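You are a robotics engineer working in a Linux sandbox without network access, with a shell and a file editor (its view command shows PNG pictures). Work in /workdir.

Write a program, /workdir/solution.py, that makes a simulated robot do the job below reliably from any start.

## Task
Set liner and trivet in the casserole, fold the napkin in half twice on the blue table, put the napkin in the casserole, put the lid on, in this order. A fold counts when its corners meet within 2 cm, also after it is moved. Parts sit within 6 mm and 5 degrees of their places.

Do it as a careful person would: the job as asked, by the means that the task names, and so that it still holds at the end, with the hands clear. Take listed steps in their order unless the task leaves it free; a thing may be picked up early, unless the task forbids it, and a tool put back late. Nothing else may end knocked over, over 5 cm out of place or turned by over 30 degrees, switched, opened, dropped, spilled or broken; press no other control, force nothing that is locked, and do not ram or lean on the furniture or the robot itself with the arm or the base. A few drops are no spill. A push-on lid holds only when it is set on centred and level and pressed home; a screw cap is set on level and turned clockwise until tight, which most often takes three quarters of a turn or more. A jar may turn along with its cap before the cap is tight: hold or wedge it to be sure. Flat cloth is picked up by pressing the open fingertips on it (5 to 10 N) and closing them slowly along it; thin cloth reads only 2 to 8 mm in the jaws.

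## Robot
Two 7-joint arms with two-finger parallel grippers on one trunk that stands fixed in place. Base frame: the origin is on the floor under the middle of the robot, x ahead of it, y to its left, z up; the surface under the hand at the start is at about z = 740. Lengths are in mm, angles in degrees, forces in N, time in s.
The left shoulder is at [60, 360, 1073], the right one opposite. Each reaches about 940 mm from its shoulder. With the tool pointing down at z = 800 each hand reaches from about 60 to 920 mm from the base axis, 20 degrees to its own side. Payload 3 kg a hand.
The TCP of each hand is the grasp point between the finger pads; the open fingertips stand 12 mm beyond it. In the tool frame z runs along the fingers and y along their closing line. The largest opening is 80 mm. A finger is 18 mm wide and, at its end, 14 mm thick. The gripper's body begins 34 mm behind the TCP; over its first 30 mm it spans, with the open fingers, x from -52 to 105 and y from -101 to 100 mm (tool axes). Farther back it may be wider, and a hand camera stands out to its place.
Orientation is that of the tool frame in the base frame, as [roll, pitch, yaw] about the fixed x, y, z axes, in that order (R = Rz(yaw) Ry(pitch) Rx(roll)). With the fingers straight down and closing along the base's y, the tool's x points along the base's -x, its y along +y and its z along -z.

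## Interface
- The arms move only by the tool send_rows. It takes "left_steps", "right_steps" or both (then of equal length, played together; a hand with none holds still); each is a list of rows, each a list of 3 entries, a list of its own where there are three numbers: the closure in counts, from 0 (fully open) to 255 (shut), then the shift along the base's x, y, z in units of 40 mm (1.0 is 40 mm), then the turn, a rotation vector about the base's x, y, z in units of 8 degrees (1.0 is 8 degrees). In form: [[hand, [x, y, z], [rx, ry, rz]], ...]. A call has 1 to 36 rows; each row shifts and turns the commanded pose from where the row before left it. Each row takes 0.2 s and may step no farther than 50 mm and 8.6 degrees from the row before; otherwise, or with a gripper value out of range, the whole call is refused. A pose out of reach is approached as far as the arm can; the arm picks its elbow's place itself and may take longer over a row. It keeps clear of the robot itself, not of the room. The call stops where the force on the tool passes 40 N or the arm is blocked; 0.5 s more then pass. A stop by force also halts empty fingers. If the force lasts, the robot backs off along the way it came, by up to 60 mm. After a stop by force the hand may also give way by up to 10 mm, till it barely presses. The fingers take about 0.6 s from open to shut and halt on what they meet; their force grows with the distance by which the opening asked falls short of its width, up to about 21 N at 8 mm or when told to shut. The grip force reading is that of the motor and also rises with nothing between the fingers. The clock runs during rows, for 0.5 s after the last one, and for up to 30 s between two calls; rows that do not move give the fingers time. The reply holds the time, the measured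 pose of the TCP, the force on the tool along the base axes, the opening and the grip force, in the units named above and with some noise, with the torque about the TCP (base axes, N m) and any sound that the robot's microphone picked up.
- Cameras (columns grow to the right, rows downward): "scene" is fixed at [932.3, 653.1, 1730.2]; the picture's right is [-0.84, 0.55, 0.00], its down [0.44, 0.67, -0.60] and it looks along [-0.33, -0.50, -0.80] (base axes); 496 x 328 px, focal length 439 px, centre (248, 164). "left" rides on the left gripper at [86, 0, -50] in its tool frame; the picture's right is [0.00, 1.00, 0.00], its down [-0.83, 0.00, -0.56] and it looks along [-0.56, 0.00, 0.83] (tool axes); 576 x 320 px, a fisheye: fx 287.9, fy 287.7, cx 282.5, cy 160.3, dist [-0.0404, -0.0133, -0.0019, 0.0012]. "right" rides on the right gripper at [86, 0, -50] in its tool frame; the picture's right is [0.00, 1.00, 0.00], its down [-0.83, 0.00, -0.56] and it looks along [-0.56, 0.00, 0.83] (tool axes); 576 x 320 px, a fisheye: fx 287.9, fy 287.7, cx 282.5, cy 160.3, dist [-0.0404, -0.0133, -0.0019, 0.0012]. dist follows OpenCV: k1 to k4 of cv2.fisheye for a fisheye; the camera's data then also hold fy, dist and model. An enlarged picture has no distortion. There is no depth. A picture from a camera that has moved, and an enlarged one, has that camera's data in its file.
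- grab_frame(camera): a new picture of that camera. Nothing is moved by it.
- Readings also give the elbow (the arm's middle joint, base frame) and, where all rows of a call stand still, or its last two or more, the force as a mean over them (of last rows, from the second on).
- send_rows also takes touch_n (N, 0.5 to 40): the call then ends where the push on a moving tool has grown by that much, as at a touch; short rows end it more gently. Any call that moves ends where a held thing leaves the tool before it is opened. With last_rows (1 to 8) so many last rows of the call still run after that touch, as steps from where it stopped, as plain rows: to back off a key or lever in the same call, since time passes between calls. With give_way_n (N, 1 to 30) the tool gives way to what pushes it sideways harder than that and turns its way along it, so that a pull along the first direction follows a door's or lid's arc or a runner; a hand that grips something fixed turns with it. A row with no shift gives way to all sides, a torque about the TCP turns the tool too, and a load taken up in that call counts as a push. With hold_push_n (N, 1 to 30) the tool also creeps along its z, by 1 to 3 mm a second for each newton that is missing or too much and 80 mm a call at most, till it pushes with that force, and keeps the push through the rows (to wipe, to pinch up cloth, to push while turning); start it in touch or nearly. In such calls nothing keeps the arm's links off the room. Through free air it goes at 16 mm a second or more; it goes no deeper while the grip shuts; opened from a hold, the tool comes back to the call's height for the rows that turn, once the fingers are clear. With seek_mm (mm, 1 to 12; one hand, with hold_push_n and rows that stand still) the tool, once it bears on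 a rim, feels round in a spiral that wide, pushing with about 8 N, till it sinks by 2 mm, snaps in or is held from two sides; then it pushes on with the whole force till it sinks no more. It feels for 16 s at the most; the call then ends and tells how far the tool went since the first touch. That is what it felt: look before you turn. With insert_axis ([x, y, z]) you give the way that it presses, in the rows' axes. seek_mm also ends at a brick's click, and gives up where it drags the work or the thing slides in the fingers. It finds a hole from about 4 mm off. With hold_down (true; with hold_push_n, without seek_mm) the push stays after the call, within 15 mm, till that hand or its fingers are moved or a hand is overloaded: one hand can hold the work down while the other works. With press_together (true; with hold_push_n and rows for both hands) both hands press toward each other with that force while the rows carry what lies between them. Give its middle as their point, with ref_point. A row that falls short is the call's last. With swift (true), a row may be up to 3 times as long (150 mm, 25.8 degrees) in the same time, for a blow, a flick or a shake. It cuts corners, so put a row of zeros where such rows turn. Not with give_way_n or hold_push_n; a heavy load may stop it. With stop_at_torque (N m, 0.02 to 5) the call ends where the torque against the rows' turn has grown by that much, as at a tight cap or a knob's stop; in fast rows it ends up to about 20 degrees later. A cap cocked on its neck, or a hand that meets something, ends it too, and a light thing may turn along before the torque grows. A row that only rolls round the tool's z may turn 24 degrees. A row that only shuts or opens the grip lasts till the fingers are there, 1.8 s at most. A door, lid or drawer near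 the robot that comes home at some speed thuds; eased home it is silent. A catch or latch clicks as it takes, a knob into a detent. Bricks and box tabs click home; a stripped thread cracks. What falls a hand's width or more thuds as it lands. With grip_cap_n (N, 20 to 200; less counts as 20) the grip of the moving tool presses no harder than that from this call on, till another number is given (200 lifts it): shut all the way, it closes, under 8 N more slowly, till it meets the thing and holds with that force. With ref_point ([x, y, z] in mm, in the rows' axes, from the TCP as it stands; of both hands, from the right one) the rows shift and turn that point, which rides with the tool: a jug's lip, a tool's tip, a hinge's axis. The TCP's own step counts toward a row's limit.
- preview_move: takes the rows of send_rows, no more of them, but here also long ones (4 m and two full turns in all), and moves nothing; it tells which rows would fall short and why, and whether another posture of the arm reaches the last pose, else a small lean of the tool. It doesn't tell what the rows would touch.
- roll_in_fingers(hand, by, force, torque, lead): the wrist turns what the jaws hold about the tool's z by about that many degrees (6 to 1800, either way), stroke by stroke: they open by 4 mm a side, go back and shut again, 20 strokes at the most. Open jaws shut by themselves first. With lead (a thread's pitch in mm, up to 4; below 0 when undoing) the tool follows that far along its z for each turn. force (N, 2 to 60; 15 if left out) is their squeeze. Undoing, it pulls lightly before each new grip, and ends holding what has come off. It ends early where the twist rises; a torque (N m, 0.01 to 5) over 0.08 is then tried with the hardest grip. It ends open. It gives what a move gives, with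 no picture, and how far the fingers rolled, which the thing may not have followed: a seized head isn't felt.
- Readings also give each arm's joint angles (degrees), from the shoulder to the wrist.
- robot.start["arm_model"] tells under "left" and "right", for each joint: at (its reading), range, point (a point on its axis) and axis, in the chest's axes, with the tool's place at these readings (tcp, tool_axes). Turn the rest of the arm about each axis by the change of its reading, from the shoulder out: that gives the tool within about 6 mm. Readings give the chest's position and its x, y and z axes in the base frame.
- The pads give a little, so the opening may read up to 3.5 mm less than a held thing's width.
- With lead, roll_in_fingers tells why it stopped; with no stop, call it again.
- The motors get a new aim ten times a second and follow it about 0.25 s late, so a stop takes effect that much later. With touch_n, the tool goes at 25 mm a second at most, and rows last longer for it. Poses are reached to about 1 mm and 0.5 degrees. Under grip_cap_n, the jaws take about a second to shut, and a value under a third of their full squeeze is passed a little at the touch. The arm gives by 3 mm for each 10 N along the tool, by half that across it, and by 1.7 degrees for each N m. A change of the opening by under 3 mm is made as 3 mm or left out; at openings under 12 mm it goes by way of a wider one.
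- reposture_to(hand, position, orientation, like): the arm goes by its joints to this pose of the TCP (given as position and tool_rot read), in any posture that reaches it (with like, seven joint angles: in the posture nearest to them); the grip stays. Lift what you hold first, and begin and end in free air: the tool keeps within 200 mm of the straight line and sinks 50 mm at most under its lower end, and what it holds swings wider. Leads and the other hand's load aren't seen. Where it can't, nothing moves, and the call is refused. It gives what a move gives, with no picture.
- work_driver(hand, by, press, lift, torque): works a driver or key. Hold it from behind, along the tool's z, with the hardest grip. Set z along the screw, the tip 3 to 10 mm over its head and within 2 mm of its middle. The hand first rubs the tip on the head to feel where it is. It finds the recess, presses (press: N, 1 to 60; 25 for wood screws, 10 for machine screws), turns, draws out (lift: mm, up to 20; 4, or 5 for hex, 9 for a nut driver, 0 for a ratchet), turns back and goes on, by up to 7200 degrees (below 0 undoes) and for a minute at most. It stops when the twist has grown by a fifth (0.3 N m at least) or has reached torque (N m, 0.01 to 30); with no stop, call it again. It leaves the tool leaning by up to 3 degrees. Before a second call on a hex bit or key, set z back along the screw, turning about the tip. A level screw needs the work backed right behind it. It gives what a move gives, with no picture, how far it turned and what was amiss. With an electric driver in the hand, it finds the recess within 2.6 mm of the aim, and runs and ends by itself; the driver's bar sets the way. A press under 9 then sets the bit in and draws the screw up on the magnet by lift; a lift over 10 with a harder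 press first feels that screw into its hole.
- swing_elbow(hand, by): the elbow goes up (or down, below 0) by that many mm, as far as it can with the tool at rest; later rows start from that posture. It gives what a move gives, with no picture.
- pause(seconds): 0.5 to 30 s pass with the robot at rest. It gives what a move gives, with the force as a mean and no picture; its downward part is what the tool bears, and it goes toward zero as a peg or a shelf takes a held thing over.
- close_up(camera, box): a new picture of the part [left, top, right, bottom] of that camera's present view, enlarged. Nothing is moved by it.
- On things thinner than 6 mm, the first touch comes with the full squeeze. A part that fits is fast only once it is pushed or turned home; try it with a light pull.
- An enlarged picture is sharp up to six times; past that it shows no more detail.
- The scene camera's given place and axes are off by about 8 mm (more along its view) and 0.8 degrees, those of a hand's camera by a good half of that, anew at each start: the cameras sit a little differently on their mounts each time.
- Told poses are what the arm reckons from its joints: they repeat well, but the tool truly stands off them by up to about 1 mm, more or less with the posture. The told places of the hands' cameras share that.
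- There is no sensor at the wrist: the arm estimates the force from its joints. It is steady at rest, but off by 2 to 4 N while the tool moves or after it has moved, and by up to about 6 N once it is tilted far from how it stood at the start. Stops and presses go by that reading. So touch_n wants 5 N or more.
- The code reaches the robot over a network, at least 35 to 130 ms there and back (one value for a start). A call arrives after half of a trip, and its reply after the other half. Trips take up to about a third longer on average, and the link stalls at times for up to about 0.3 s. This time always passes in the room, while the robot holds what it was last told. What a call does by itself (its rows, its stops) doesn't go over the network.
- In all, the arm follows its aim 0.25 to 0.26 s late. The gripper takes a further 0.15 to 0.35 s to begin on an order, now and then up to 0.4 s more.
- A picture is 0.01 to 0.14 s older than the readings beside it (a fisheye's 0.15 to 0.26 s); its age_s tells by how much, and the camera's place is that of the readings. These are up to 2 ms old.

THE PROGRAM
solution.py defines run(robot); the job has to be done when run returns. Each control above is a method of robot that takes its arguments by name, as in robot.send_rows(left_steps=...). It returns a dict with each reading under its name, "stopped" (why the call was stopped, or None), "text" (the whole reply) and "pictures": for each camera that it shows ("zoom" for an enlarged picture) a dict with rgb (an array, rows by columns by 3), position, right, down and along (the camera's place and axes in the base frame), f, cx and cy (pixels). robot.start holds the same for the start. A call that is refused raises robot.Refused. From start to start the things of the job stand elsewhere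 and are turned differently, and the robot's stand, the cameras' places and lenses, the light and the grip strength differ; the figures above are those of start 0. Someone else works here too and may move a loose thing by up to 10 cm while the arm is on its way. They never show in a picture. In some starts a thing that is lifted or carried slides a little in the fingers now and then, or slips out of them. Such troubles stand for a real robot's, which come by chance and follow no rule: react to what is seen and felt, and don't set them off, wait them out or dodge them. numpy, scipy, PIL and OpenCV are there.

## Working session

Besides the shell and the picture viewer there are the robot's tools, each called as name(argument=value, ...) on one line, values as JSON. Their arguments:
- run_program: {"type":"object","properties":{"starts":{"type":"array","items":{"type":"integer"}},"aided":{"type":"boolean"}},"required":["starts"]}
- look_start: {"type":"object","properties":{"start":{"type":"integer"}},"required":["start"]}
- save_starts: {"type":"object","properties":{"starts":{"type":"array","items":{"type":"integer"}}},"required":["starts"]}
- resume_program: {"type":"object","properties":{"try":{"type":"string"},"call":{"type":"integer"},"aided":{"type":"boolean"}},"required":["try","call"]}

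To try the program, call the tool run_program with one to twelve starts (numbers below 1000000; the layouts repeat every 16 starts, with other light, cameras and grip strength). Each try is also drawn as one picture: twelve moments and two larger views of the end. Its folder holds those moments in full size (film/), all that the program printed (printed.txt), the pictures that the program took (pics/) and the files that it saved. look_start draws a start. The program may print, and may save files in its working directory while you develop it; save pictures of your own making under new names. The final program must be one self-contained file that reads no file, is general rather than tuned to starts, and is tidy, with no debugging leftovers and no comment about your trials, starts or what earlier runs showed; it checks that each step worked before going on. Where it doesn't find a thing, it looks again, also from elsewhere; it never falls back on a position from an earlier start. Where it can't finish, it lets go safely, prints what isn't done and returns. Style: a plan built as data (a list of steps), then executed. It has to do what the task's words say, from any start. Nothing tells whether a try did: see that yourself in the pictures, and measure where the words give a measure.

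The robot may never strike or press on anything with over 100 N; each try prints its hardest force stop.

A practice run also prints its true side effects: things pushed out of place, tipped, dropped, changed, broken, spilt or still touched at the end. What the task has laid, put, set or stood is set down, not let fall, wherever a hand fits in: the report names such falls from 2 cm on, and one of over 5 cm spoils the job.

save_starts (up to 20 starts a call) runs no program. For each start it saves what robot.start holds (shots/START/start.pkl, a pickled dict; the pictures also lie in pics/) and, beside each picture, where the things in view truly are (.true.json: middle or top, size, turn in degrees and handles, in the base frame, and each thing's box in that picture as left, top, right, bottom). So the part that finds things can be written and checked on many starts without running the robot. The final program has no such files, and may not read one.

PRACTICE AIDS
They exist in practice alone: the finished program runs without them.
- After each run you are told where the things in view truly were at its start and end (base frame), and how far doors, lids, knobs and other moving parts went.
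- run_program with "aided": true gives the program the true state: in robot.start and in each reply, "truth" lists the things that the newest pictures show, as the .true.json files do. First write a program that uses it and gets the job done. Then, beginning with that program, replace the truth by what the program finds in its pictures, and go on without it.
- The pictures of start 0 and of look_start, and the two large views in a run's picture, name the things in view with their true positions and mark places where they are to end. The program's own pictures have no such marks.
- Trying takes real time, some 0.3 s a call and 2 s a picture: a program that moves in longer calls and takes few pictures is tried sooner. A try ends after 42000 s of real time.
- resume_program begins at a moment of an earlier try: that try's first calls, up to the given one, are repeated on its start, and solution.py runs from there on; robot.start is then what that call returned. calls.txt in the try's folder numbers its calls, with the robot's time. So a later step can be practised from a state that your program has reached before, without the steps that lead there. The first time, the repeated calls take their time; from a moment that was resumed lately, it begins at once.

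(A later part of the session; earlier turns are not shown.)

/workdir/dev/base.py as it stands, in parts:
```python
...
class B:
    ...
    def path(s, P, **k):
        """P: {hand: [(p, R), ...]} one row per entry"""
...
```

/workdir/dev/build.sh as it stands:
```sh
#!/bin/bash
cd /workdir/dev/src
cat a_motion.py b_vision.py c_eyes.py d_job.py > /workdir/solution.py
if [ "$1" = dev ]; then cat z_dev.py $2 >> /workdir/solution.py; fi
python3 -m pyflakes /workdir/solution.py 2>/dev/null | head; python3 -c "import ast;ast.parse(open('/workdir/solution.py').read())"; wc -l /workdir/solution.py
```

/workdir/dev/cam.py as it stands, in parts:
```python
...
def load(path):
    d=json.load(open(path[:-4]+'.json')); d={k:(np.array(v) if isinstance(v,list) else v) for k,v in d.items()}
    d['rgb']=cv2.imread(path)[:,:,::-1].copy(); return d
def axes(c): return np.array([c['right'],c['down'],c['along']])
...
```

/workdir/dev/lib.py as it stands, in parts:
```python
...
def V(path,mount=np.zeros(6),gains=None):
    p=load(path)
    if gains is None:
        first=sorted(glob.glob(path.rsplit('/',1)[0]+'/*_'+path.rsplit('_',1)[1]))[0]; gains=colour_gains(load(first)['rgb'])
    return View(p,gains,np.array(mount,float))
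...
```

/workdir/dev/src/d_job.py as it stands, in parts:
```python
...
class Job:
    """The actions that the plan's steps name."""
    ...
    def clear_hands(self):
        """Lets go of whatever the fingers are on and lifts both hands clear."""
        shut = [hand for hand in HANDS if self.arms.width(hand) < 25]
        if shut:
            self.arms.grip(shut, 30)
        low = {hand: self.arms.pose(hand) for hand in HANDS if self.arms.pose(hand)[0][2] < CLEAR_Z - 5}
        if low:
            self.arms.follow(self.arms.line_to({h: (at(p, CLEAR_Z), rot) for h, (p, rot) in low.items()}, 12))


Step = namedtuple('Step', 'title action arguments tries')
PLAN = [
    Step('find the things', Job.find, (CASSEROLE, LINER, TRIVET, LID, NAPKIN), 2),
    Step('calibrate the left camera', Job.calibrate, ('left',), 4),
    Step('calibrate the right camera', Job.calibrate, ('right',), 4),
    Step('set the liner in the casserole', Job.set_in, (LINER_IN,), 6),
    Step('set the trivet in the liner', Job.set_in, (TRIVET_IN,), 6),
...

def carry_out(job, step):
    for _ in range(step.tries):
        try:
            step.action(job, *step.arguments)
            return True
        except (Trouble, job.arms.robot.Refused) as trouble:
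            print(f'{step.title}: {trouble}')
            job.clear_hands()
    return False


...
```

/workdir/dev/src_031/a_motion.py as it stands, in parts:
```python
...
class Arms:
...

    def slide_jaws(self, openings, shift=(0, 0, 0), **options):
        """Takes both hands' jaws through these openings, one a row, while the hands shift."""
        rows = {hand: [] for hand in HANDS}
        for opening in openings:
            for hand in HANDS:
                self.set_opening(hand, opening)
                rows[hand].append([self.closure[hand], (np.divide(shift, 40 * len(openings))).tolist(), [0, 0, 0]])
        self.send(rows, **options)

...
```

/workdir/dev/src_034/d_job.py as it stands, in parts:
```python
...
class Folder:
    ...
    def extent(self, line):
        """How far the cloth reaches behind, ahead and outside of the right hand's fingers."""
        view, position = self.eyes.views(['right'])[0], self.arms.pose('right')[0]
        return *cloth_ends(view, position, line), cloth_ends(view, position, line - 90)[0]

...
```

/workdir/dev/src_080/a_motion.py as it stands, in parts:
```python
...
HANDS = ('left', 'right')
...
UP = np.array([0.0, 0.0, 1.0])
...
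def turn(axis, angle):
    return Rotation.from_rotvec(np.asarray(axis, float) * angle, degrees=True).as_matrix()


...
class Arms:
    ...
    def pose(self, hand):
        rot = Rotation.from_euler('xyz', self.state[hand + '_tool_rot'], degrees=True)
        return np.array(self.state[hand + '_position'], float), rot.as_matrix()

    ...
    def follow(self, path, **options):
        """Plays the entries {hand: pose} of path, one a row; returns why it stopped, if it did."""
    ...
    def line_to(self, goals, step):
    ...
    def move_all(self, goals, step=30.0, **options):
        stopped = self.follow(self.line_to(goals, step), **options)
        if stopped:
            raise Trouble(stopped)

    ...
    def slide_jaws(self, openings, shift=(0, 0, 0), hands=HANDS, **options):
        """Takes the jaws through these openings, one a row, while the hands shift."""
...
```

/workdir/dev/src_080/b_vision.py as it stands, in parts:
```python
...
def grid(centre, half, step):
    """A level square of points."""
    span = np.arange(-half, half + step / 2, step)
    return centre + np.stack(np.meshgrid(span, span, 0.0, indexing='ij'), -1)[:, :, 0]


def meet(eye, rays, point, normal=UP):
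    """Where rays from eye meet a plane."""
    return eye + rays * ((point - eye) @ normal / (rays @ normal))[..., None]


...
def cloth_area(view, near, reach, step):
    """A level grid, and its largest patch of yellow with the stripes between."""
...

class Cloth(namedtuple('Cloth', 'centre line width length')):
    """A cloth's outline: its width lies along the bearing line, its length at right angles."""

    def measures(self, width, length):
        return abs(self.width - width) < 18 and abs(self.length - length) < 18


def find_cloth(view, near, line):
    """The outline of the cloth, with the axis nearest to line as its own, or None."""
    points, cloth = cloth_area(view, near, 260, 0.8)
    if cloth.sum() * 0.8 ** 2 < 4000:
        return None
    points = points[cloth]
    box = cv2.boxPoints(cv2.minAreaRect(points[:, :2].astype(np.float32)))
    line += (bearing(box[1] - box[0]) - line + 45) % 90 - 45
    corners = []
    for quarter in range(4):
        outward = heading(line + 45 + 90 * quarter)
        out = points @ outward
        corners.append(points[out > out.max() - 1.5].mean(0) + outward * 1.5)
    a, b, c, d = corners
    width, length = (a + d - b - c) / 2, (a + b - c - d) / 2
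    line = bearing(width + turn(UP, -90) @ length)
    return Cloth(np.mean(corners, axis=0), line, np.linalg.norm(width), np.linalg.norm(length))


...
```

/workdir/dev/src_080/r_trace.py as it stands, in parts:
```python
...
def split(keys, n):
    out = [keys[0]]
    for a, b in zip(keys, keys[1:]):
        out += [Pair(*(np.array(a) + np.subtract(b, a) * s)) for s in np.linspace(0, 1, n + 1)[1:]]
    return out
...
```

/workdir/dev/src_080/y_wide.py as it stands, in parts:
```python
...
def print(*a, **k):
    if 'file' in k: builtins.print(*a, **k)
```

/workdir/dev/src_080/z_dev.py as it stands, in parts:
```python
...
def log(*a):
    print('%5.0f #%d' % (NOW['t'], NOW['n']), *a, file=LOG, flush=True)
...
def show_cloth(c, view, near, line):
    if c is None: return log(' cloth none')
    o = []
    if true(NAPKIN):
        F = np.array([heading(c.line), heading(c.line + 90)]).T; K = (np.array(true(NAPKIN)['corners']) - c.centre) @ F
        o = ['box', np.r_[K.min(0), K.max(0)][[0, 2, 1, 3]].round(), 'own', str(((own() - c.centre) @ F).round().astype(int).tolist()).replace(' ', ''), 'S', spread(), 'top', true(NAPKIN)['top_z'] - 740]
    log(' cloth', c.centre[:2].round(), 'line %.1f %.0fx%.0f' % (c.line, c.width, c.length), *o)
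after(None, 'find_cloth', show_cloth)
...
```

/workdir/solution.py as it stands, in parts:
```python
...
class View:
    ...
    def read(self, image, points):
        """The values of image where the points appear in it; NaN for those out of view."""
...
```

```bash
cd /workdir/dev && python3 fs.py 081; grep -h "lowered" /workdir/runs/081_*/log.txt | awk '{print $4, $(NF-4), $(NF-3), $NF}' | sort | tr '\n' ';'
```

```text
169: e-60,-56 l-1,-2 [120,120,110,113] w[4,2.2] d[16,22,18,21] r[4,2.2] 126x128 S12[[5,2],[-3,10],[-4,3]] | sc[2.2,3.4] r[2.2,3.4] 127x126 S6[[4,3],[0,4],[-1,1]]
172: e-60,-56 l0,-1 [118,119,109,109] w[3.3,3.3] d[21,22,21,23] r[3.3,3] 128x127 S12[[3,8],[-2,12],[-4,3]] | sc[2.7,3.9] r[2.7,3.9] 126x126 S7[[2,3],[-3,6],[-1,2]]
176: e-60,-56 l-1,-1 [117,126,108,113] w[4.5,2.6] d[19,21,21,22] r[4.2,2.6] 127x128 S9[[4,5],[-2,8],[-3,1]] | sc[2.2,3.8] r[2.2,3.8] 126x127 S6[[2,1],[-2,3],[-3,1]]
177: e-59,-56 l0,-2 [116,124,110,112] w[3.3,3] d[19,22,19,21] r[3.3,3] 127x128 S12[[4,6],[-2,11],[-4,2]] | sc[2.3,4] r[2.3,4] 126x126 S6[[1,2],[-3,4],[-1,1]]
178: e-60,-56 l0,-2 [118,121,106,110] w[3.2,2.5] d[21,21,21,22] r[3.2,2.5] 126x128 S9[[5,4],[0,8],[-3,2]] | sc[2.2,2.9] r[2.2,2.9] 124x126 S8[[1,3],[-2,7],[-2,2]]
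179: e-58,-56 l0,-1 [121,122,110,111] w[4,4.6] d[17,21,17,21] r[4,4.6] 126x128 S11[[6,2],[-2,8],[-5,3]] | sc[2.2,4.3] r[2.2,4.3] 125x126 S7[[3,1],[-1,5],[-1,1]]
180: e-59,-55 l-2,-1 [121,124,107,110] w[4.3,2.5] d[18,21,21,22] r[4.3,2.4] 128x127 S12[[2,8],[-4,11],[-3,1]] | sc[2.4,3.9] r[2.4,3.9] 125x125 S10[[0,4],[-4,8],[0,2]]
181: e-60,-55 l0,-1 [119,127,98,114] w[4.2,8.8] d[32,20,31,21] !! e-64,-58 l-2,-2 [120,126,96,109] w[2.1,2.9] d[30,20,34,20] r[2.3,2.9] 128x124 S24[[10,-1],[-2,9],[-12,8]] | sc[2.1,2.6] r[2.1,2.3] 125x123 S14[[3,1],[-4,9],[-9,8]]
182: e-59,-54 l0,-1 [119,125,109,112] w[3.6,2.6] d[18,22,18,22] r[3.6,2.3] 126x128 S9[[6,3],[-2,8],[-3,1]] | sc[2.3,3.6] r[2.3,3.6] 127x126 S9[[1,3],[-2,6],[0,0]]
183: e-60,-57 l-1,-2 [117,124,109,112] w[4.2,2.5] d[18,21,18,22] r[4,2.5] 127x128 S12[[3,6],[-3,11],[-1,2]] | sc[2.3,3.1] r[2.3,3.1] 126x126 S6[[3,2],[0,3],[-1,1]]
184: e-60,-59 l0,0 [120,118,110,114] w[4.2,5] d[19,21,19,21] r[4.1,5] 126x128 S10[[6,4],[-1,9],[-3,2]] | sc[2.8,4] r[2.8,3.8] 126x126 S7[[3,2],[-3,5],[-3,2]]
185: e-59,-56 l-1,-1 [117,120,108,110] w[3.2,2.5] d[18,22,20,22] r[3.2,2.5] 126x128 S8[[4,2],[-1,7],[-2,1]] | sc[2.2,2.9] r[2.2,2.9] 125x126 S7[[3,4],[0,6],[0,1]]
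lid 830.2 True 2.6;lid 830.9 True 1.4;lid 831.2 True 1.6;lid 831.4 True 2.5;lid 831.5 True 1.0;lid 831.5 True 1.2;lid 831.6 True 2.6;lid 831.8 True 1.1;lid 831.8 True 2.0;lid 832.1 True 1.3;lid 832.8 True 2.8;lid 833.8 True 2.7;liner 809.5 False 14.5;liner 810.1 False 16.0;liner 810.3 False 18.0;liner 810.3 False 18.3;liner 810.6 False 16.1;liner 810.7 False 14.6;liner 810.7 False 16.5;liner 810.8 False 17.3;liner 810.8 False 17.9;liner 810.9 False 16.4;liner 810.9 False 17.4;liner 811.1 False 14.6;trivet 816.0 False 25.0;trivet 816.0 False 27.3;trivet 816.1 False 26.6;trivet 816.2 False 25.9;trivet 816.4 False 20.6;trivet 816.4 False 24.5;trivet 816.4 False 24.7;trivet 816.6 False 23.5;trivet 816.7 False 27.9;trivet 816.9 False 24.3;trivet 816.9 False 26.8;trivet 817.0 False 26.2;
```

```bash
cd /workdir/runs/081_start181 && ls pics | grep -v true | grep png | tail -22 | tr '\n' ' '; grep -E " cloth|mount" log.txt | cut -c1-90; cat pics/$(ls pics | grep -v true | grep json | tail -1) | head -c 700; grep -n grab calls.txt | tail -22 | cut -c1-70; cat /workdir/dev/lib.py | head -40
```

```text
200_left.png 201_right.png 214_left.png 217_left.png 226_right.png 233_left.png 234_right.png 246_left.png 255_right.png 262_left.png 263_right.png 275_left.png 280_right.png 284_left.png 298_right.png 310_right.png 314_right.png 318_left.png 323_left.png 332_right.png 335_right.png 348_right.png    51 #36  cloth [523.  89.] line 93.7 259x255 box [-132.  128. -128.  131.] own [[127,131
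   67 #51 mount [ 2.6 -0.5  2.6] [2.4 4.7 1.7] scatter 0.31
   70 #54  cloth [522.  87.] line 93.7 257x253 box [-129.  130. -129.  130.] own [[129,130
   90 #70 mount [ 3.8 -2.9 -5.9] [-6.6  1.5 -0.6] scatter 0.29
  227 #157  cloth [522.  87.] line 93.7 257x253 box [-129.  130. -129.  130.] own [[130,13
  284 #183  cloth [524.  86.] line 135.2 125x257 box [ -65.   61. -129.  129.] own [[-60,-
  286 #186  cloth [524.  86.] line 135.1 126x257 box [ -65.   61. -129.  129.] own [[-60,-
  350 #212  cloth [525.  82.] line 133.4 125x254 box [ -65.   64. -127.  126.] own [[-64,-
  412 #238  cloth [529.  83.] line 95.7 128x124 box [-68.  70. -63.  63.] own [[-56,-71],[
  425 #246  cloth [529.  83.] line 95.0 128x127 box [-66.  72. -63.  64.] own [[-54,-71],[
  488 #270  cloth [ 499. -246.] line 67.7 125x123 box [-65.  68. -64.  64.] own [[-56,-72]
{"position": [503.2, -242.7, 1170.4], "right": [-0.866, 0.5, 0.0024], "down": [0.4963, 0.8591, 0.1252], "along": [0.0605, 0.1097, -0.9921], "f": 287.9, "cx": 282.5, "cy": 160.3, "fy": 287.7, "dist": [-0.0404, -0.0133, -0.0019, 0.0012], "model": "fisheye", "age_s": 0.224}171:171 254.8 s grab_frame
172:172 254.8 s grab_frame
183:183 283.7 s grab_frame
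186:186 285.7 s grab_frame
194:194 304.1 s grab_frame
200:200 318.3 s grab_frame
201:201 318.4 s grab_frame
212:212 350.2 s grab_frame
220:220 368.6 s grab_frame
226:226 379.4 s grab_frame
227:227 379.4 s grab_frame
238:238 411.5 s grab_frame
242:242 418.1 s grab_frame
246:246 424.8 s grab_frame
259:259 458.6 s grab_frame
270:270 488.3 s grab_frame
273:273 490.9 s grab_frame
277:277 498.1 s grab_frame
282:282 506.6 s grab_frame
290:290 525.8 s grab_frame
293:293 529.4 s grab_frame
305:305 548.9 s grab_frame
import json,cv2,numpy as np,glob,time
src=''.join(open('/workdir/dev/src/'+f).read() for f in ('a_motion.py','b_vision.py'))
exec(src)
from cam import load,project
np.set_printoptions(precision=1,suppress=True,linewidth=200)
def V(path,mount=np.zeros(6),gains=None):
    p=load(path)
    if gains is None:
        first=sorted(glob.glob(path.rsplit('/',1)[0]+'/*_'+path.rsplit('_',1)[1]))[0]; gains=colour_gains(load(first)['rgb'])
    return View(p,gains,np.array(mount,float))
def draw(v,pts,col,im=None,S=2):
    if im is None: im=cv2.resize(v.picture['rgb'][:,:,::-1],None,fx=S,fy=S,interpolation=cv2.INTER_CUBIC)
    c=dict(v.picture,position=v.eye,right=v.axes[0],down=v.axes[1],along=v.axes[2])
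    for u in project(c,pts): cv2.circle(im,(int(u[0]*S),int(u[1]*S)),1,col,-1)
    return im
```

```bash
cd /workdir/dev && cat > t8.py <<'E'
from lib import *
import re,sys,os
from multiprocessing import Pool
def one(d):
    out=[]
    grabs=[int(l.split()[0]) for l in open(d+'/calls.txt') if 'grab_frame' in l]
    pics=sorted(p for p in glob.glob(d+'/pics/*.png') if not os.path.basename(p).startswith('000'))
    if len(grabs)!=len(pics): return [(d,'mismatch',len(grabs),len(pics))]
    P=dict(zip(grabs,pics)); mounts={}; step=''
    for l in open(d+'/log.txt'):
        if '==' in l: step=l.split('== ')[1].strip()
        if ' mount ' in l:
            a=[float(x) for x in re.findall(r'-?\d+\.\d*',l.split('mount')[1].split('scatter')[0])]
            mounts['left' if 'left' in step else 'right']=np.r_[a[:3],np.array(a[3:])/10]
        if ' cloth [' in l and 'own' in l and 'calib' not in step:
            n=int(re.findall(r'#(\d+)',l)[0])
            if n not in P: continue
            p=P[n]; hand=p.rsplit('_',1)[1][:-4]
            c=[float(x) for x in re.findall(r'-?\d+\.',l.split('cloth')[1].split('line')[0])]
            line=float(re.findall(r'line (\S+)',l)[0]); S=int(re.findall(r'S (\d+)',l)[0]); top=float(re.findall(r'top (\S+)',l)[0])
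            own=np.array(eval(re.findall(r'own (\S+)',l)[0]))
            inc=top>19 and 'put the napkin' in step
            near=np.array([*c,765 if inc else 742.])
            v=V(p,mounts[hand]); cl=find_cloth(v,near,line)
            pts,m=cloth_area(v,near,260,0.8); pts=pts[m]
            ex=np.ptp((pts-cl.centre)@turn(UP,cl.line),axis=0)[:2]
            if S>200 and cl.width<200: S=-int(max(np.linalg.norm(own[0]-own[3]),np.linalg.norm(own[1]-own[2])))
            out.append((d[-12:],n,'in' if inc else 'tab',round(cl.width),round(cl.length),round(ex[0]),round(ex[1]),S))
    return out
if __name__=='__main__':
    ds=[d for r in sys.argv[1:] for d in sorted(glob.glob(f'/workdir/runs/{r}_start*'))]
    R=sum(Pool(4).map(one,ds),[])
    import pickle; pickle.dump(R,open('/tmp/ext.pkl','wb'))
    print([r for r in R if r[1]=='mismatch'])
    R=[r for r in R if r[1]!='mismatch']
    for name,f in (('flat',lambda r:r[3]>200),('once',lambda r:r[3]<200 and r[4]>200),('twice',lambda r:r[4]<200 and r[2]=='tab'),('in',lambda r:r[2]=='in')):
        A=[r for r in R if f(r)]
        E=np.array([r[3:] for r in A]); print(name,len(A),'min',E.min(0),'med',np.median(E,0),'max',E.max(0))
        if name!='flat':
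            for r in A:
                if abs(r[7])>=17 or r[5]>140 or (r[6]>140 and r[6]<200) or r[6]>270: print('   ',*r)
E
python3 t8.py 069 080 081
```

```text
[]
flat 70 min [255 252 257 257 363] med [256. 253. 259. 259. 364.] max [258 254 260 260 365]
once 95 min [121 248 129 254 -28] med [125. 256. 130. 259.  -7.] max [126 258 133 266  -4]
    080_start169 336 tab 125 249 132 266 -28
    080_start169 351 tab 125 248 133 266 -28
twice 44 min [124 124 129 131   8] med [127. 128. 132. 132.  12.] max [131 131 140 151  57]
    069_start158 227 tab 125 127 137 137 25
    069_start158 235 tab 127 129 138 138 25
    069_start158 257 tab 129 128 138 135 23
    069_start159 221 tab 131 128 140 151 57
    069_start167 197 tab 124 129 133 131 17
    080_start169 377 tab 125 127 138 142 43
    080_start176 307 tab 126 128 140 132 28
    080_start177 420 tab 124 131 133 138 26
    081_start181 238 tab 127 124 138 136 24
in 70 min [116 116 122 122   6] med [123.  122.5 128.  129.   11. ] max [128 127 137 144  57]
    069_start158 281 in 123 127 130 134 20
    069_start159 229 in 123 120 132 142 57
    069_start159 251 in 123 118 131 143 57
    069_start159 273 in 123 118 131 141 57
    069_start159 295 in 122 118 131 144 56
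    069_start159 317 in 118 121 132 144 56
    069_start159 339 in 117 122 131 142 56
    069_start159 361 in 116 123 131 144 56
    069_start167 205 in 117 121 124 123 17
    080_start169 385 in 118 119 129 133 43
    080_start169 409 in 128 123 137 141 40
    080_start176 315 in 118 120 131 124 28
    080_start176 339 in 124 127 135 132 21
    080_start177 428 in 116 122 123 128 26
    080_start177 452 in 122 122 128 132 20
    081_start181 246 in 119 116 128 126 24
```

```bash
cd /workdir/runs && cat 0[4-8]*_start*/printed.txt 2>/dev/null | cut -c1-100 | sort | uniq -c | sort -rn | head -40
```

```text
     84 Done.
     52 fold the napkin in half again: the pinch did not gather all layers evenly
     36 relay: the fingers did not get the whole crease
     32 fold the napkin in half again: the fingers did not get the whole crease
     25 set the trivet in the liner: the fingers landed on the trivet
     24 set the trivet in the liner: drop
     15 set the liner in the casserole: drop
     14 set the liner in the casserole: the liner has been moved
     12 put the napkin in the casserole: the fingers did not get the whole crease
      8 Not done: relay; trial; relay; trial; relay; trial; relay; trial; relay; trial
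      6 Not done: set the trivet in the liner; put the lid on
      5 set the trivet in the liner: the fingers missed the trivet
      5 put the lid on: the lid has been moved
      4 t 345.1 z 26 v [-109, 116, 112, -108] h [2, 1, 2, 3] u [-63, -55, -62, -66] [3.5, 2.6] [10.1, 7.1]
      4 put the lid on: drop
      4 fold the napkin in half again: the napkin has been moved
      3 set the liner in the casserole: stopped in row 6 (right hand): the held thing left the tool; the com
      3 put the lid on: stopped in row 7 (right hand): the held thing left the tool; the commanded pose is n
      3 put the lid on: stopped in row 7 (left hand): the held thing left the tool; the commanded pose is no
      3 Not done: relay; trial; relay; trial; relay; trial; relay; trial
      2 t 347.9 z 134 v [2, 6, 14, -25] h [14, 7, 20, 23] u [-63, -50, -66, -66] [3.5, 2.6] [10.1, 6.8]
      2 start 443.5 [491.4, -211.6, 793.0] [-165.1, 8.0, -101.3] [-1.2, 0.3, 0.8] [18.0, 23.4, -11.3, 140.4,
      2 set the trivet in the liner: stopped in row 6 (left hand): the held thing left the tool; the command
      2 set the trivet in the liner: stopped in row 4 (left hand): the held thing left the tool; the command
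      2 set the liner in the casserole: stopped in row 5 (right hand): the held thing left the tool; the com
      2 put the lid on: stopped in row 6 (left hand): the held thing left the tool; the commanded pose is no
      2 put the lid on: stopped in row 5 (left hand): the held thing left the tool; the commanded pose is no
      2 Not done: fold the napkin in half again; put the napkin in the casserole; put the lid on
      1 {} [1.3, 4.0, -1.7, -3.6] [[110.8, -2.0, 8.5], [10.2, -2.0, 8.4]] [[110.3, -2.4, 2.6], [11.3, -3.1, 
      1 {'step': 3, 'rows': 3} [2.3, 1.9] [10 11 20 21]
      1 {'push': 6} [4.0, 1.9] [11  8 20 18]
      1 {'opening': 67} [1.2, 4.1, -1.6, -3.7] [[111.0, -2.0, 8.5], [10.2, -2.0, 8.4]] [[109.3, -2.5, 2.6], 
      1 {'along': -3} [1.2, 4.1, -1.6, -3.7] [[107.4, -2.3, 8.4], [7.4, -2.1, 8.3]] [[106.6, -2.5, 2.8], [8.
      1 {'aim': 0, 'along': -3} [4.0, 4.4] [21 16 21 16]
      1 {'aim': 0, 'along': -3} [3.8, 4.2] [21 20 20 20]
      1 {'aim': 0, 'along': -3} [2.4, 4.4] [22 17 22 18]
      1 {'aim': 0, 'along': -3} [2.4, 2.9] [22 18 23 18]
      1 {'aim': -5} [5.7, 4.4] [17 22 16 23]
      1 {'aim': -5} [3.8, 9.6] [21 18 26 21]
      1 {'aim': -3} [4.5, 4.4] [18 21 19 21]
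```

```bash
cd /workdir/dev && ./build.sh && python3 - <<'E'
import ast,re,collections
s=open('/workdir/solution.py').read(); t=ast.parse(s)
names=set()
for n in ast.walk(t):
    if isinstance(n,(ast.FunctionDef,ast.ClassDef)): names.add(n.name)
    if isinstance(n,ast.FunctionDef):
        body=ast.get_source_segment(s,n)
        for a in n.args.args:
            if a.arg!='self' and len(re.findall(r'\b'+a.arg+r'\b',body))<2: print('unused arg',n.name,a.arg)
        for a,d in zip(n.args.args[::-1],n.args.defaults[::-1]): print('default',n.name,a.arg,end='; ')
for n in t.body:
    if isinstance(n,ast.Assign): names.add(n.targets[0].id)
print()
for n in sorted(names):
    if len(re.findall(r'\b'+n+r'\b',s))<2: print('unused',n)
print(max(map(len,s.split('\n'))))
E
grep -n "slide_jaws\|\.move(.*touch\|move_all" /workdir/solution.py | cut -c1-140
```

```text
1251 /workdir/solution.py
default tool tilt; default tool lean; default meet normal; default fit_rim level; default find_level_rim support; default shifted up; default shifted ahead; default move_all step; default move step; default move rot; default travel swivel; default raise_to step; default feel_to step; default feel_down step; default move_pair step; default slide_jaws hands; default slide_jaws shift; default look_down yaw; default locate_cloth height; unused arg grips centre
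default with_room height; default release opening; 
120
217:    def move_all(self, goals, step=30.0, **options):
223:        self.move_all({hand: (position, self.pose(hand)[1] if rot is None else rot)}, step, **options)
270:    def slide_jaws(self, openings, shift=(0, 0, 0), hands=HANDS, **options):
1044:        self.arms.move_all(closer.poses(), 12)
1069:        arms.slide_jaws([opening] * 8, hold_push_n=fold.push)
1070:        arms.slide_jaws([*range(opening - 4, 12, -4), 0, 0, 0], hold_push_n=fold.push)
1076:            arms.slide_jaws([0] * 6, hold_push_n=fold.push)
1077:            arms.slide_jaws(range(14, opening + 6, 4), hold_push_n=fold.push)
1078:            arms.slide_jaws([opening + 4] * 3, UP * 16)
1138:        self.arms.slide_jaws([*range(54, 11, -6), 0, 0], np.subtract(shut[:3], under[:3]))
1139:        self.arms.slide_jaws([0] * 3)
```

```bash
cd /workdir/dev && python3 - <<'E'
def sub(f,a,b):
    s=open('src/'+f).read(); assert s.count(a)==1,(f,a,s.count(a)); open('src/'+f,'w').write(s.replace(a,b))
sub('a_motion.py','''    def move_all(self, goals, step=30.0, **options):
        stopped = self.follow(self.line_to(goals, step), **options)
''','''    def move_all(self, goals, step):
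        stopped = self.follow(self.line_to(goals, step))
''')
sub('a_motion.py','''step=30.0, **options):
        self.move_all({hand: (position, self.pose(hand)[1] if rot is None else rot)}, step, **options)''','''step=30.0):
        self.move_all({hand: (position, self.pose(hand)[1] if rot is None else rot)}, step)''')
sub('a_motion.py','''    def slide_jaws(self, openings, shift=(0, 0, 0), hands=HANDS, **options):
        """Takes the jaws through these openings, one a row, while the hands shift."""
        rows = {hand: [] for hand in hands}
        for opening in openings:
            for hand in hands:''','''    def slide_jaws(self, openings, shift=(0, 0, 0), **options):
        """Takes the jaws of both hands through these openings, one a row, while the hands shift."""
        rows = {hand: [] for hand in HANDS}
        for opening in openings:
            for hand in HANDS:''')
sub('b_vision.py','''class Cloth(namedtuple('Cloth', 'centre line width length')):
    """A cloth's outline: its width lies along the bearing line, its length at right angles."""

    def measures(self, width, length):
        return abs(self.width - width) < 18 and abs(self.length - length) < 18
''','''class Cloth(namedtuple('Cloth', 'centre line width length extent')):
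    """A cloth's outline: its width lies along the bearing line, its length at right angles.

    Both are means between its corners; extent gives them with all that sticks out.
    """

    def measures(self, width, length):
        return max(abs(self.width - width), abs(self.length - length), *(self.extent - (width, length))) < 18
''')
sub('b_vision.py','''    return Cloth(np.mean(corners, axis=0), line, np.linalg.norm(width), np.linalg.norm(length))
''','''    extent = np.ptp(points @ turn(UP, line), axis=0)[:2]
    return Cloth(np.mean(corners, axis=0), line, np.linalg.norm(width), np.linalg.norm(length), extent)
''')
sub('d_job.py','''for h, (p, rot) in low.items()}, 12))

''','''for h, (p, rot) in low.items()}, 12))

    def park(self):
        for hand in HANDS:
            self.arms.park(hand)

''')
s=open('src/d_job.py').read()
s=s[:s.index("\n\ndef carry_out")]+'''WIND_UP = Step('take the hands away', Job.park, (), 2)


def carry_out(job, step):
    """Tries a step till it has worked; an unusable picture counts as a failed try."""
    for _ in range(step.tries):
        try:
            step.action(job, *step.arguments)
            return True
        except (Trouble, job.arms.robot.Refused, IndexError, ValueError) as trouble:
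            print(f'{step.title}: {trouble}')
            job.clear_hands()
    return False


def run(robot):
    job, to_do = Job(robot), list(PLAN)
    while to_do and carry_out(job, to_do[0]):
        to_do.pop(0)
    carry_out(job, WIND_UP)
    print('Not done: ' + '; '.join(step.title for step in to_do) if to_do else 'Done.')
'''
open('src/d_job.py','w').write(s)
E
./build.sh; tail -45 /workdir/solution.py; cp -r src src_082; md5sum /workdir/solution.py
```

```text
1257 /workdir/solution.py
        shut = [hand for hand in HANDS if self.arms.width(hand) < 25]
        if shut:
            self.arms.grip(shut, 30)
        low = {hand: self.arms.pose(hand) for hand in HANDS if self.arms.pose(hand)[0][2] < CLEAR_Z - 5}
        if low:
            self.arms.follow(self.arms.line_to({h: (at(p, CLEAR_Z), rot) for h, (p, rot) in low.items()}, 12))

    def park(self):
        for hand in HANDS:
            self.arms.park(hand)


Step = namedtuple('Step', 'title action arguments tries')
PLAN = [
    Step('find the things', Job.find, (CASSEROLE, LINER, TRIVET, LID, NAPKIN), 2),
    Step('calibrate the left camera', Job.calibrate, ('left',), 4),
    Step('calibrate the right camera', Job.calibrate, ('right',), 4),
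    Step('set the liner in the casserole', Job.set_in, (LINER_IN,), 6),
    Step('set the trivet in the liner', Job.set_in, (TRIVET_IN,), 6),
    Step('fold the napkin in half', Job.fold, (FIRST_FOLD,), 6),
    Step('fold the napkin in half again', Job.fold, (SECOND_FOLD,), 10),
    Step('put the napkin in the casserole', Job.stow, (), 7),
    Step('put the lid on', Job.set_in, (LID_ON,), 6),
]
WIND_UP = Step('take the hands away', Job.park, (), 2)


def carry_out(job, step):
    """Tries a step till it has worked; an unusable picture counts as a failed try."""
    for _ in range(step.tries):
        try:
            step.action(job, *step.arguments)
            return True
        except (Trouble, job.arms.robot.Refused, IndexError, ValueError) as trouble:
            print(f'{step.title}: {trouble}')
            job.clear_hands()
    return False


def run(robot):
    job, to_do = Job(robot), list(PLAN)
    while to_do and carry_out(job, to_do[0]):
        to_do.pop(0)
    carry_out(job, WIND_UP)
    print('Not done: ' + '; '.join(step.title for step in to_do) if to_do else 'Done.')
17e72e8b57018b43c6d8b413b6ee6a6b  /workdir/solution.py
```

run_program(starts=[1000,1001,1002,1003,1004,1005,1006,1007,1008,1009,1010,1011])

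```text
start 1000: the program ran to its end; ended at 481 s after 265 calls; force stops 0; side effects: none; picture: runs/082_start1000/film.png
truly, at the start (base frame, mm): casserole middle [494.0, -245.0, 768.0], turned -91.0 degrees; steel liner middle [493.0, -565.0, 767.0], turned -121.0 degrees; steel trivet middle [643.0, 386.0, 750.0], turned 94.0 degrees; napkin middle [482.0, 34.0, 741.0], its own corners [[349.0, 157.0, 741.0], [363.0, -101.0, 742.0], [615.0, -90.0, 743.0], [607.0, 168.0, 742.0]], 100% lying open; blue table top [700.0, -100.0, 740.0], turned -90.0 degrees; casserole top [494.0, -245.0, 756.0], turned -91.0 degrees; casserole lid middle [822.0, 41.0, 763.0], turned 1.0 degrees
truly, at the end (base frame, mm): casserole middle [494.0, -245.0, 768.0], turned -91.0 degrees; steel liner middle [495.0, -244.0, 775.0], turned -123.0 degrees; steel trivet middle [494.0, -244.0, 762.0], turned 97.0 degrees; napkin middle [494.0, -247.0, 758.0], its own corners [[530.0, -326.0, 760.0], [528.0, -324.0, 758.0], [525.0, -327.0, 757.0], [529.0, -328.0, 762.0]], 27% lying open; blue table top [700.0, -100.0, 740.0], turned -90.0 degrees; casserole lid middle [494.0, -243.0, 817.0], turned 1.0 degrees
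Done.

start 1001: the program ran to its end; ended at 534 s after 297 calls; force stops 0; side effects: none; picture: runs/082_start1001/film.png
truly, at the start (base frame, mm): casserole middle [550.0, -176.0, 768.0], turned 177.0 degrees; steel liner middle [523.0, -487.0, 767.0], turned -179.0 degrees; steel trivet middle [671.0, 473.0, 750.0], turned 165.0 degrees; napkin middle [570.0, 138.0, 741.0], its own corners [[434.0, 258.0, 741.0], [455.0, 0.0, 743.0], [706.0, 17.0, 743.0], [692.0, 275.0, 742.0]], 100% lying open; blue table top [750.0, 0.0, 740.0], turned -90.0 degrees; casserole top [550.0, -176.0, 756.0], turned 177.0 degrees; casserole lid middle [912.0, -101.0, 763.0], turned 67.0 degrees
truly, at the end (base frame, mm): casserole middle [550.0, -176.0, 768.0], turned 177.0 degrees; steel liner middle [550.0, -177.0, 775.0], turned -176.0 degrees; steel trivet middle [551.0, -175.0, 762.0], turned 160.0 degrees; blue table top [750.0, 0.0, 740.0], turned -90.0 degrees; casserole lid middle [550.0, -178.0, 817.0], turned 68.0 degrees
Done.

start 1002: the program ran to its end; ended at 466 s after 263 calls; force stops 0; side effects: none; picture: runs/082_start1002/film.png
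truly, at the start (base frame, mm): casserole middle [542.0, -234.0, 768.0], turned -91.0 degrees; steel liner middle [536.0, -524.0, 767.0], turned 17.0 degrees; steel trivet middle [589.0, 376.0, 750.0], turned 124.0 degrees; napkin middle [559.0, 81.0, 741.0], its own corners [[430.0, 209.0, 741.0], [436.0, -50.0, 742.0], [688.0, -47.0, 743.0], [688.0, 211.0, 742.0]], 100% lying open; blue table top [750.0, -50.0, 740.0], turned -90.0 degrees; casserole top [542.0, -234.0, 756.0], turned -91.0 degrees; casserole lid middle [897.0, -172.0, 763.0], turned 137.0 degrees
truly, at the end (base frame, mm): casserole middle [541.0, -234.0, 768.0], turned -91.0 degrees; steel liner middle [542.0, -234.0, 775.0], turned 19.0 degrees; steel trivet middle [542.0, -234.0, 762.0], turned 126.0 degrees; blue table top [750.0, -50.0, 740.0], turned -90.0 degrees; casserole lid middle [542.0, -235.0, 817.0], turned 137.0 degrees
Done.

start 1003: the program ran to its end; ended at 493 s after 279 calls; force stops 0; side effects: none; picture: runs/082_start1003/film.png
truly, at the start (base frame, mm): casserole middle [508.0, -188.0, 768.0], turned -93.0 degrees; steel liner middle [588.0, -511.0, 767.0], turned -61.0 degrees; steel trivet middle [541.0, 359.0, 750.0], turned 6.0 degrees; napkin middle [487.0, 113.0, 741.0], its own corners [[347.0, 228.0, 741.0], [376.0, -29.0, 742.0], [627.0, -3.0, 743.0], [604.0, 254.0, 742.0]], 100% lying open; blue table top [700.0, -50.0, 740.0], turned -90.0 degrees; casserole top [508.0, -188.0, 756.0], turned -93.0 degrees; casserole lid middle [828.0, -72.0, 763.0], turned -113.0 degrees
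truly, at the end (base frame, mm): casserole middle [508.0, -188.0, 768.0], turned -93.0 degrees; steel liner middle [509.0, -189.0, 775.0], turned -62.0 degrees; steel trivet middle [510.0, -189.0, 762.0], turned 7.0 degrees; blue table top [700.0, -50.0, 740.0], turned -90.0 degrees; casserole lid middle [510.0, -189.0, 817.0], turned -113.0 degrees
Done.

start 1004: the program ran to its end; ended at 553 s after 300 calls; force stops 0; side effects: none; picture: runs/082_start1004/film.png
truly, at the start (base frame, mm): casserole middle [582.0, -53.0, 768.0], turned -93.0 degrees; steel liner middle [595.0, -346.0, 767.0], turned -103.0 degrees; steel trivet middle [665.0, 528.0, 750.0], turned 135.0 degrees; napkin middle [494.0, 243.0, 741.0], its own corners [[365.0, 370.0, 741.0], [371.0, 111.0, 742.0], [623.0, 115.0, 743.0], [623.0, 373.0, 742.0]], 100% lying open; blue table top [700.0, 100.0, 740.0], turned -90.0 degrees; casserole top [582.0, -53.0, 756.0], turned -93.0 degrees; casserole lid middle [894.0, 166.0, 763.0], turned 124.0 degrees
truly, at the end (base frame, mm): casserole middle [582.0, -53.0, 768.0], turned -93.0 degrees; blue table top [700.0, 100.0, 740.0], turned -90.0 degrees; casserole lid middle [584.0, -52.0, 817.0], turned 124.0 degrees
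put the lid on: stopped in row 7 (left hand): the held thing left the tool; the commanded pose is now the measured one
Done.

start 1005: the program ran to its end; ended at 486 s after 265 calls; force stops 0; side effects: none; picture: runs/082_start1005/film.png
truly, at the start (base frame, mm): casserole middle [542.0, -111.0, 768.0], turned -93.0 degrees; steel liner middle [550.0, -446.0, 767.0], turned -87.0 degrees; steel trivet middle [540.0, 488.0, 750.0], turned -117.0 degrees; napkin middle [483.0, 177.0, 741.0], its own corners [[342.0, 292.0, 741.0], [372.0, 35.0, 741.0], [622.0, 61.0, 743.0], [599.0, 318.0, 742.0]], 100% lying open; blue table top [700.0, 50.0, 740.0], turned -90.0 degrees; casserole top [542.0, -111.0, 756.0], turned -93.0 degrees; casserole lid middle [855.0, 178.0, 763.0], turned 23.0 degrees
truly, at the end (base frame, mm): casserole middle [541.0, -111.0, 768.0], turned -93.0 degrees; steel liner middle [541.0, -111.0, 775.0], turned -85.0 degrees; blue table top [700.0, 50.0, 740.0], turned -90.0 degrees; casserole lid middle [542.0, -111.0, 817.0], turned 23.0 degrees
Done.

start 1006: the program ran to its end; ended at 616 s after 341 calls; force stops 0; side effects: none; picture: runs/082_start1006/film.png
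truly, at the start (base frame, mm): casserole middle [563.0, -42.0, 768.0], turned -86.0 degrees; steel liner middle [593.0, -367.0, 767.0], turned 60.0 degrees; steel trivet middle [511.0, 587.0, 750.0], turned 79.0 degrees; napkin middle [545.0, 233.0, 741.0], its own corners [[408.0, 352.0, 741.0], [431.0, 94.0, 742.0], [682.0, 113.0, 743.0], [666.0, 371.0, 742.0]], 100% lying open; blue table top [750.0, 100.0, 740.0], turned -90.0 degrees; casserole top [563.0, -42.0, 756.0], turned -86.0 degrees; casserole lid middle [882.0, 107.0, 763.0], turned -92.0 degrees
truly, at the end (base frame, mm): casserole middle [563.0, -42.0, 768.0], turned -86.0 degrees; blue table top [750.0, 100.0, 740.0], turned -90.0 degrees; casserole lid middle [564.0, -41.0, 817.0], turned -95.0 degrees
set the trivet in the liner: stopped in row 4 (left hand): the held thing left the tool; the commanded pose is now the measured one
set the trivet in the liner: stopped in row 9 (left hand): the held thing left the tool; the commanded pose is now the measured one
set the trivet in the liner: stopped in row 4 (left hand): the held thing left the tool; the commanded pose is now the measured one
Done.

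start 1007: the program ran to its end; ended at 492 s after 271 calls; force stops 0; side effects: none; picture: runs/082_start1007/film.png
truly, at the start (base frame, mm): casserole middle [499.0, -134.0, 768.0], turned 11.0 degrees; steel liner middle [487.0, -423.0, 767.0], turned 179.0 degrees; steel trivet middle [630.0, 499.0, 750.0], turned 116.0 degrees; napkin middle [520.0, 188.0, 741.0], its own corners [[384.0, 308.0, 741.0], [405.0, 50.0, 743.0], [656.0, 67.0, 743.0], [642.0, 325.0, 742.0]], 100% lying open; blue table top [700.0, 50.0, 740.0], turned -90.0 degrees; casserole top [499.0, -134.0, 756.0], turned 11.0 degrees; casserole lid middle [850.0, 70.0, 763.0], turned 177.0 degrees
truly, at the end (base frame, mm): casserole middle [499.0, -134.0, 768.0], turned 11.0 degrees; blue table top [700.0, 50.0, 740.0], turned -90.0 degrees; casserole lid middle [501.0, -133.0, 817.0], turned 177.0 degrees
Done.

start 1008: the program ran to its end; ended at 491 s after 257 calls; force stops 0; side effects: none; picture: runs/082_start1008/film.png
truly, at the start (base frame, mm): casserole middle [498.0, -149.0, 768.0], turned -96.0 degrees; steel liner middle [669.0, -461.0, 767.0], turned -122.0 degrees; steel trivet middle [554.0, 423.0, 750.0], turned 29.0 degrees; napkin middle [500.0, 133.0, 741.0], its own corners [[367.0, 257.0, 741.0], [380.0, -2.0, 742.0], [632.0, 8.0, 743.0], [626.0, 267.0, 742.0]], 100% lying open; blue table top [700.0, 0.0, 740.0], turned -90.0 degrees; casserole top [498.0, -149.0, 756.0], turned -96.0 degrees; casserole lid middle [856.0, 51.0, 763.0], turned -134.0 degrees
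truly, at the end (base frame, mm): casserole middle [497.0, -149.0, 768.0], turned -96.0 degrees; blue table top [700.0, 0.0, 740.0], turned -90.0 degrees; casserole lid middle [497.0, -148.0, 817.0], turned -134.0 degrees
Done.

start 1009: the program ran to its end; ended at 501 s after 287 calls; force stops 0; side effects: none; picture: runs/082_start1009/film.png
truly, at the start (base frame, mm): casserole middle [540.0, -216.0, 768.0], turned -106.0 degrees; steel liner middle [477.0, -517.0, 767.0], turned -87.0 degrees; steel trivet middle [647.0, 396.0, 750.0], turned 77.0 degrees; napkin middle [520.0, 88.0, 741.0], its own corners [[384.0, 208.0, 741.0], [405.0, -50.0, 743.0], [656.0, -33.0, 743.0], [642.0, 225.0, 742.0]], 100% lying open; blue table top [700.0, -50.0, 740.0], turned -90.0 degrees; casserole top [540.0, -216.0, 756.0], turned -106.0 degrees; casserole lid middle [857.0, 0.0, 763.0], turned 103.0 degrees
truly, at the end (base frame, mm): casserole middle [539.0, -216.0, 768.0], turned -106.0 degrees; blue table top [700.0, -50.0, 740.0], turned -90.0 degrees; casserole lid middle [541.0, -216.0, 817.0], turned 103.0 degrees
set the trivet in the liner: the trivet has been moved
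put the napkin in the casserole: a hand cannot get to its pose
Done.

start 1010: the program ran to its end; ended at 519 s after 294 calls; force stops 0; side effects: none; picture: runs/082_start1010/film.png
truly, at the start (base frame, mm): casserole middle [496.0, -159.0, 768.0], turned -91.0 degrees; steel liner middle [523.0, -466.0, 767.0], turned -34.0 degrees; steel trivet middle [578.0, 430.0, 750.0], turned -170.0 degrees; napkin middle [520.0, 138.0, 741.0], its own corners [[384.0, 258.0, 741.0], [405.0, 0.0, 743.0], [656.0, 17.0, 743.0], [642.0, 275.0, 742.0]], 100% lying open; blue table top [700.0, 0.0, 740.0], turned -90.0 degrees; casserole top [496.0, -159.0, 756.0], turned -91.0 degrees; casserole lid middle [844.0, 65.0, 763.0], turned 87.0 degrees
truly, at the end (base frame, mm): casserole middle [495.0, -159.0, 768.0], turned -91.0 degrees; steel liner middle [496.0, -159.0, 775.0], turned -38.0 degrees; blue table top [700.0, 0.0, 740.0], turned -90.0 degrees; casserole lid middle [497.0, -158.0, 817.0], turned 87.0 degrees
Done.

start 1011: the program ran to its end; ended at 528 s after 287 calls; force stops 0; side effects: none; picture: runs/082_start1011/film.png
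truly, at the start (base frame, mm): casserole middle [482.0, -195.0, 768.0], turned -89.0 degrees; steel liner middle [469.0, -516.0, 767.0], turned 132.0 degrees; steel trivet middle [603.0, 375.0, 750.0], turned 15.0 degrees; napkin middle [520.0, 88.0, 741.0], its own corners [[384.0, 208.0, 741.0], [405.0, -50.0, 743.0], [656.0, -33.0, 743.0], [642.0, 225.0, 742.0]], 100% lying open; blue table top [700.0, -50.0, 740.0], turned -90.0 degrees; casserole top [482.0, -195.0, 756.0], turned -89.0 degrees; casserole lid middle [850.0, -39.0, 763.0], turned 21.0 degrees
truly, at the end (base frame, mm): casserole middle [482.0, -195.0, 768.0], turned -89.0 degrees; steel liner middle [482.0, -195.0, 775.0], turned 129.0 degrees; steel trivet middle [483.0, -193.0, 762.0], turned 15.0 degrees; blue table top [700.0, -50.0, 740.0], turned -90.0 degrees; casserole lid middle [483.0, -194.0, 817.0], turned 21.0 degrees
set the liner in the casserole: the liner has been moved
Done.
```

```bash
cd /workdir/dev && cat > chk.py <<'E'
# top views of the napkin: folded on the table, and in the casserole, from the program's own pictures
from lib import *
import re,sys,os
def tile(p,z):
    v=V(p); c=meet(v.eye,v.axes[2],np.array([0,0,z]))
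    cl=find_cloth(v,c,90)
    if cl is None: return None,None
    g=grid(np.zeros(3),85,0.55)@turn(UP,cl.line).T+cl.centre
    im=np.dstack([np.nan_to_num(v.read(v.picture['rgb'][:,:,k],g)) for k in (2,1,0)]).astype(np.uint8)
    return cl,np.ascontiguousarray(im)
T=[]
for d in sorted(glob.glob(f'/workdir/runs/{sys.argv[1]}_start*')):
    grabs=[int(l.split()[0]) for l in open(d+'/calls.txt') if 'grab_frame' in l]
    pics=sorted(p for p in glob.glob(d+'/pics/*.png') if not os.path.basename(p).startswith('000'))
    found={}
    for n,p in list(zip(grabs,pics))[30:]:
        j=json.load(open(p[:-4]+'.json')); z=j['position'][2]
        for name,zz,h in (('table',742,400),('in',765,330)):
            if abs(z-zz-h)<3.5:
                cl,im=tile(p,zz)
                if cl and cl.length<170 and cl.width<170: found[name]=(n,cl,im)
    o=[d[-9:]]
    for name in ('table','in'):
        if name not in found: T.append(np.zeros_like(T[0])); continue
        n,cl,im=found[name]; cv2.putText(im,d.split('start')[1]+' '+name,(3,14),0,0.5,(0,0,255),1); T.append(im)
        o+=[name,'#%d'%n,'%.0fx%.0f'%(cl.width,cl.length),cl.extent.round()]
    print(*o)
while len(T)%6: T.append(np.zeros_like(T[0]))
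cv2.imwrite('m.png',np.vstack([np.hstack(T[i:i+6]) for i in range(0,len(T),6)]))
E
python3 chk.py 082; sed -n 195,235p /workdir/runs/082_start1009/calls.txt | cut -c1-150
```

```text
start1000 table #197 124x123 [128. 128.] in #229 126x126 [128. 129.]
start1001 table #218 128x129 [132. 133.] in #250 122x123 [126. 127.]
start1002 table #196 126x130 [132. 135.] in #228 125x127 [128. 130.]
start1003 table #212 125x126 [131. 129.]
start1004 table #211 129x130 [134. 133.] in #243 127x127 [129. 131.]
start1005 table #196 129x130 [132. 133.] in #228 128x126 [130. 130.]
start1006 table #266 125x124 [129. 130.] in #298 124x124 [127. 127.]
start1007 table #203 128x129 [132. 134.] in #235 126x127 [129. 130.]
start1008 table #189 129x130 [134. 133.] in #221 124x125 [127. 127.]
start1009 table #206 127x129 [132. 133.] in #251 126x126 [129. 129.]
start1010 table #219 127x129 [132. 133.] in #251 127x129 [130. 131.]
start1011 table #213 126x126 [130. 130.] in #245 125x125 [127. 128.]
195 317.1 s grab_frame
196 323.5 s send_rows
197 330.8 s send_rows
198 332.8 s send_rows
199 334.5 s send_rows
200 336.3 s send_rows
201 338.6 s send_rows
202 341.3 s reposture_to
203 343.3 s send_rows
204 347.8 s reposture_to
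205 348.8 s pause
206 348.9 s grab_frame
207 351.9 s reposture_to
208 354.5 s reposture_to
209 355.5 s pause
210 355.6 s grab_frame
211 358.4 s reposture_to
212 361.2 s reposture_to
213 362.2 s pause
214 362.3 s grab_frame
215 364.3 s send_rows
216 368.4 s reposture_to
217 370.4 s send_rows
218 373.3 s reposture_to
219 375.4 s send_rows
220 378.6 s send_rows
221 381.0 s send_rows
222 383.5 s send_rows
223 384.7 s send_rows
224 389.8 s send_rows
225 395.3 s send_rows
226 396.4 s pause
227 396.4 s grab_frame
228 404.0 s send_rows
229 409.0 s send_rows
230 410.9 s send_rows
231 412.7 s send_rows
232 414.3 s send_rows
233 415.1 s send_rows
234 415.8 s send_rows
235 416.6 s send_rows
```

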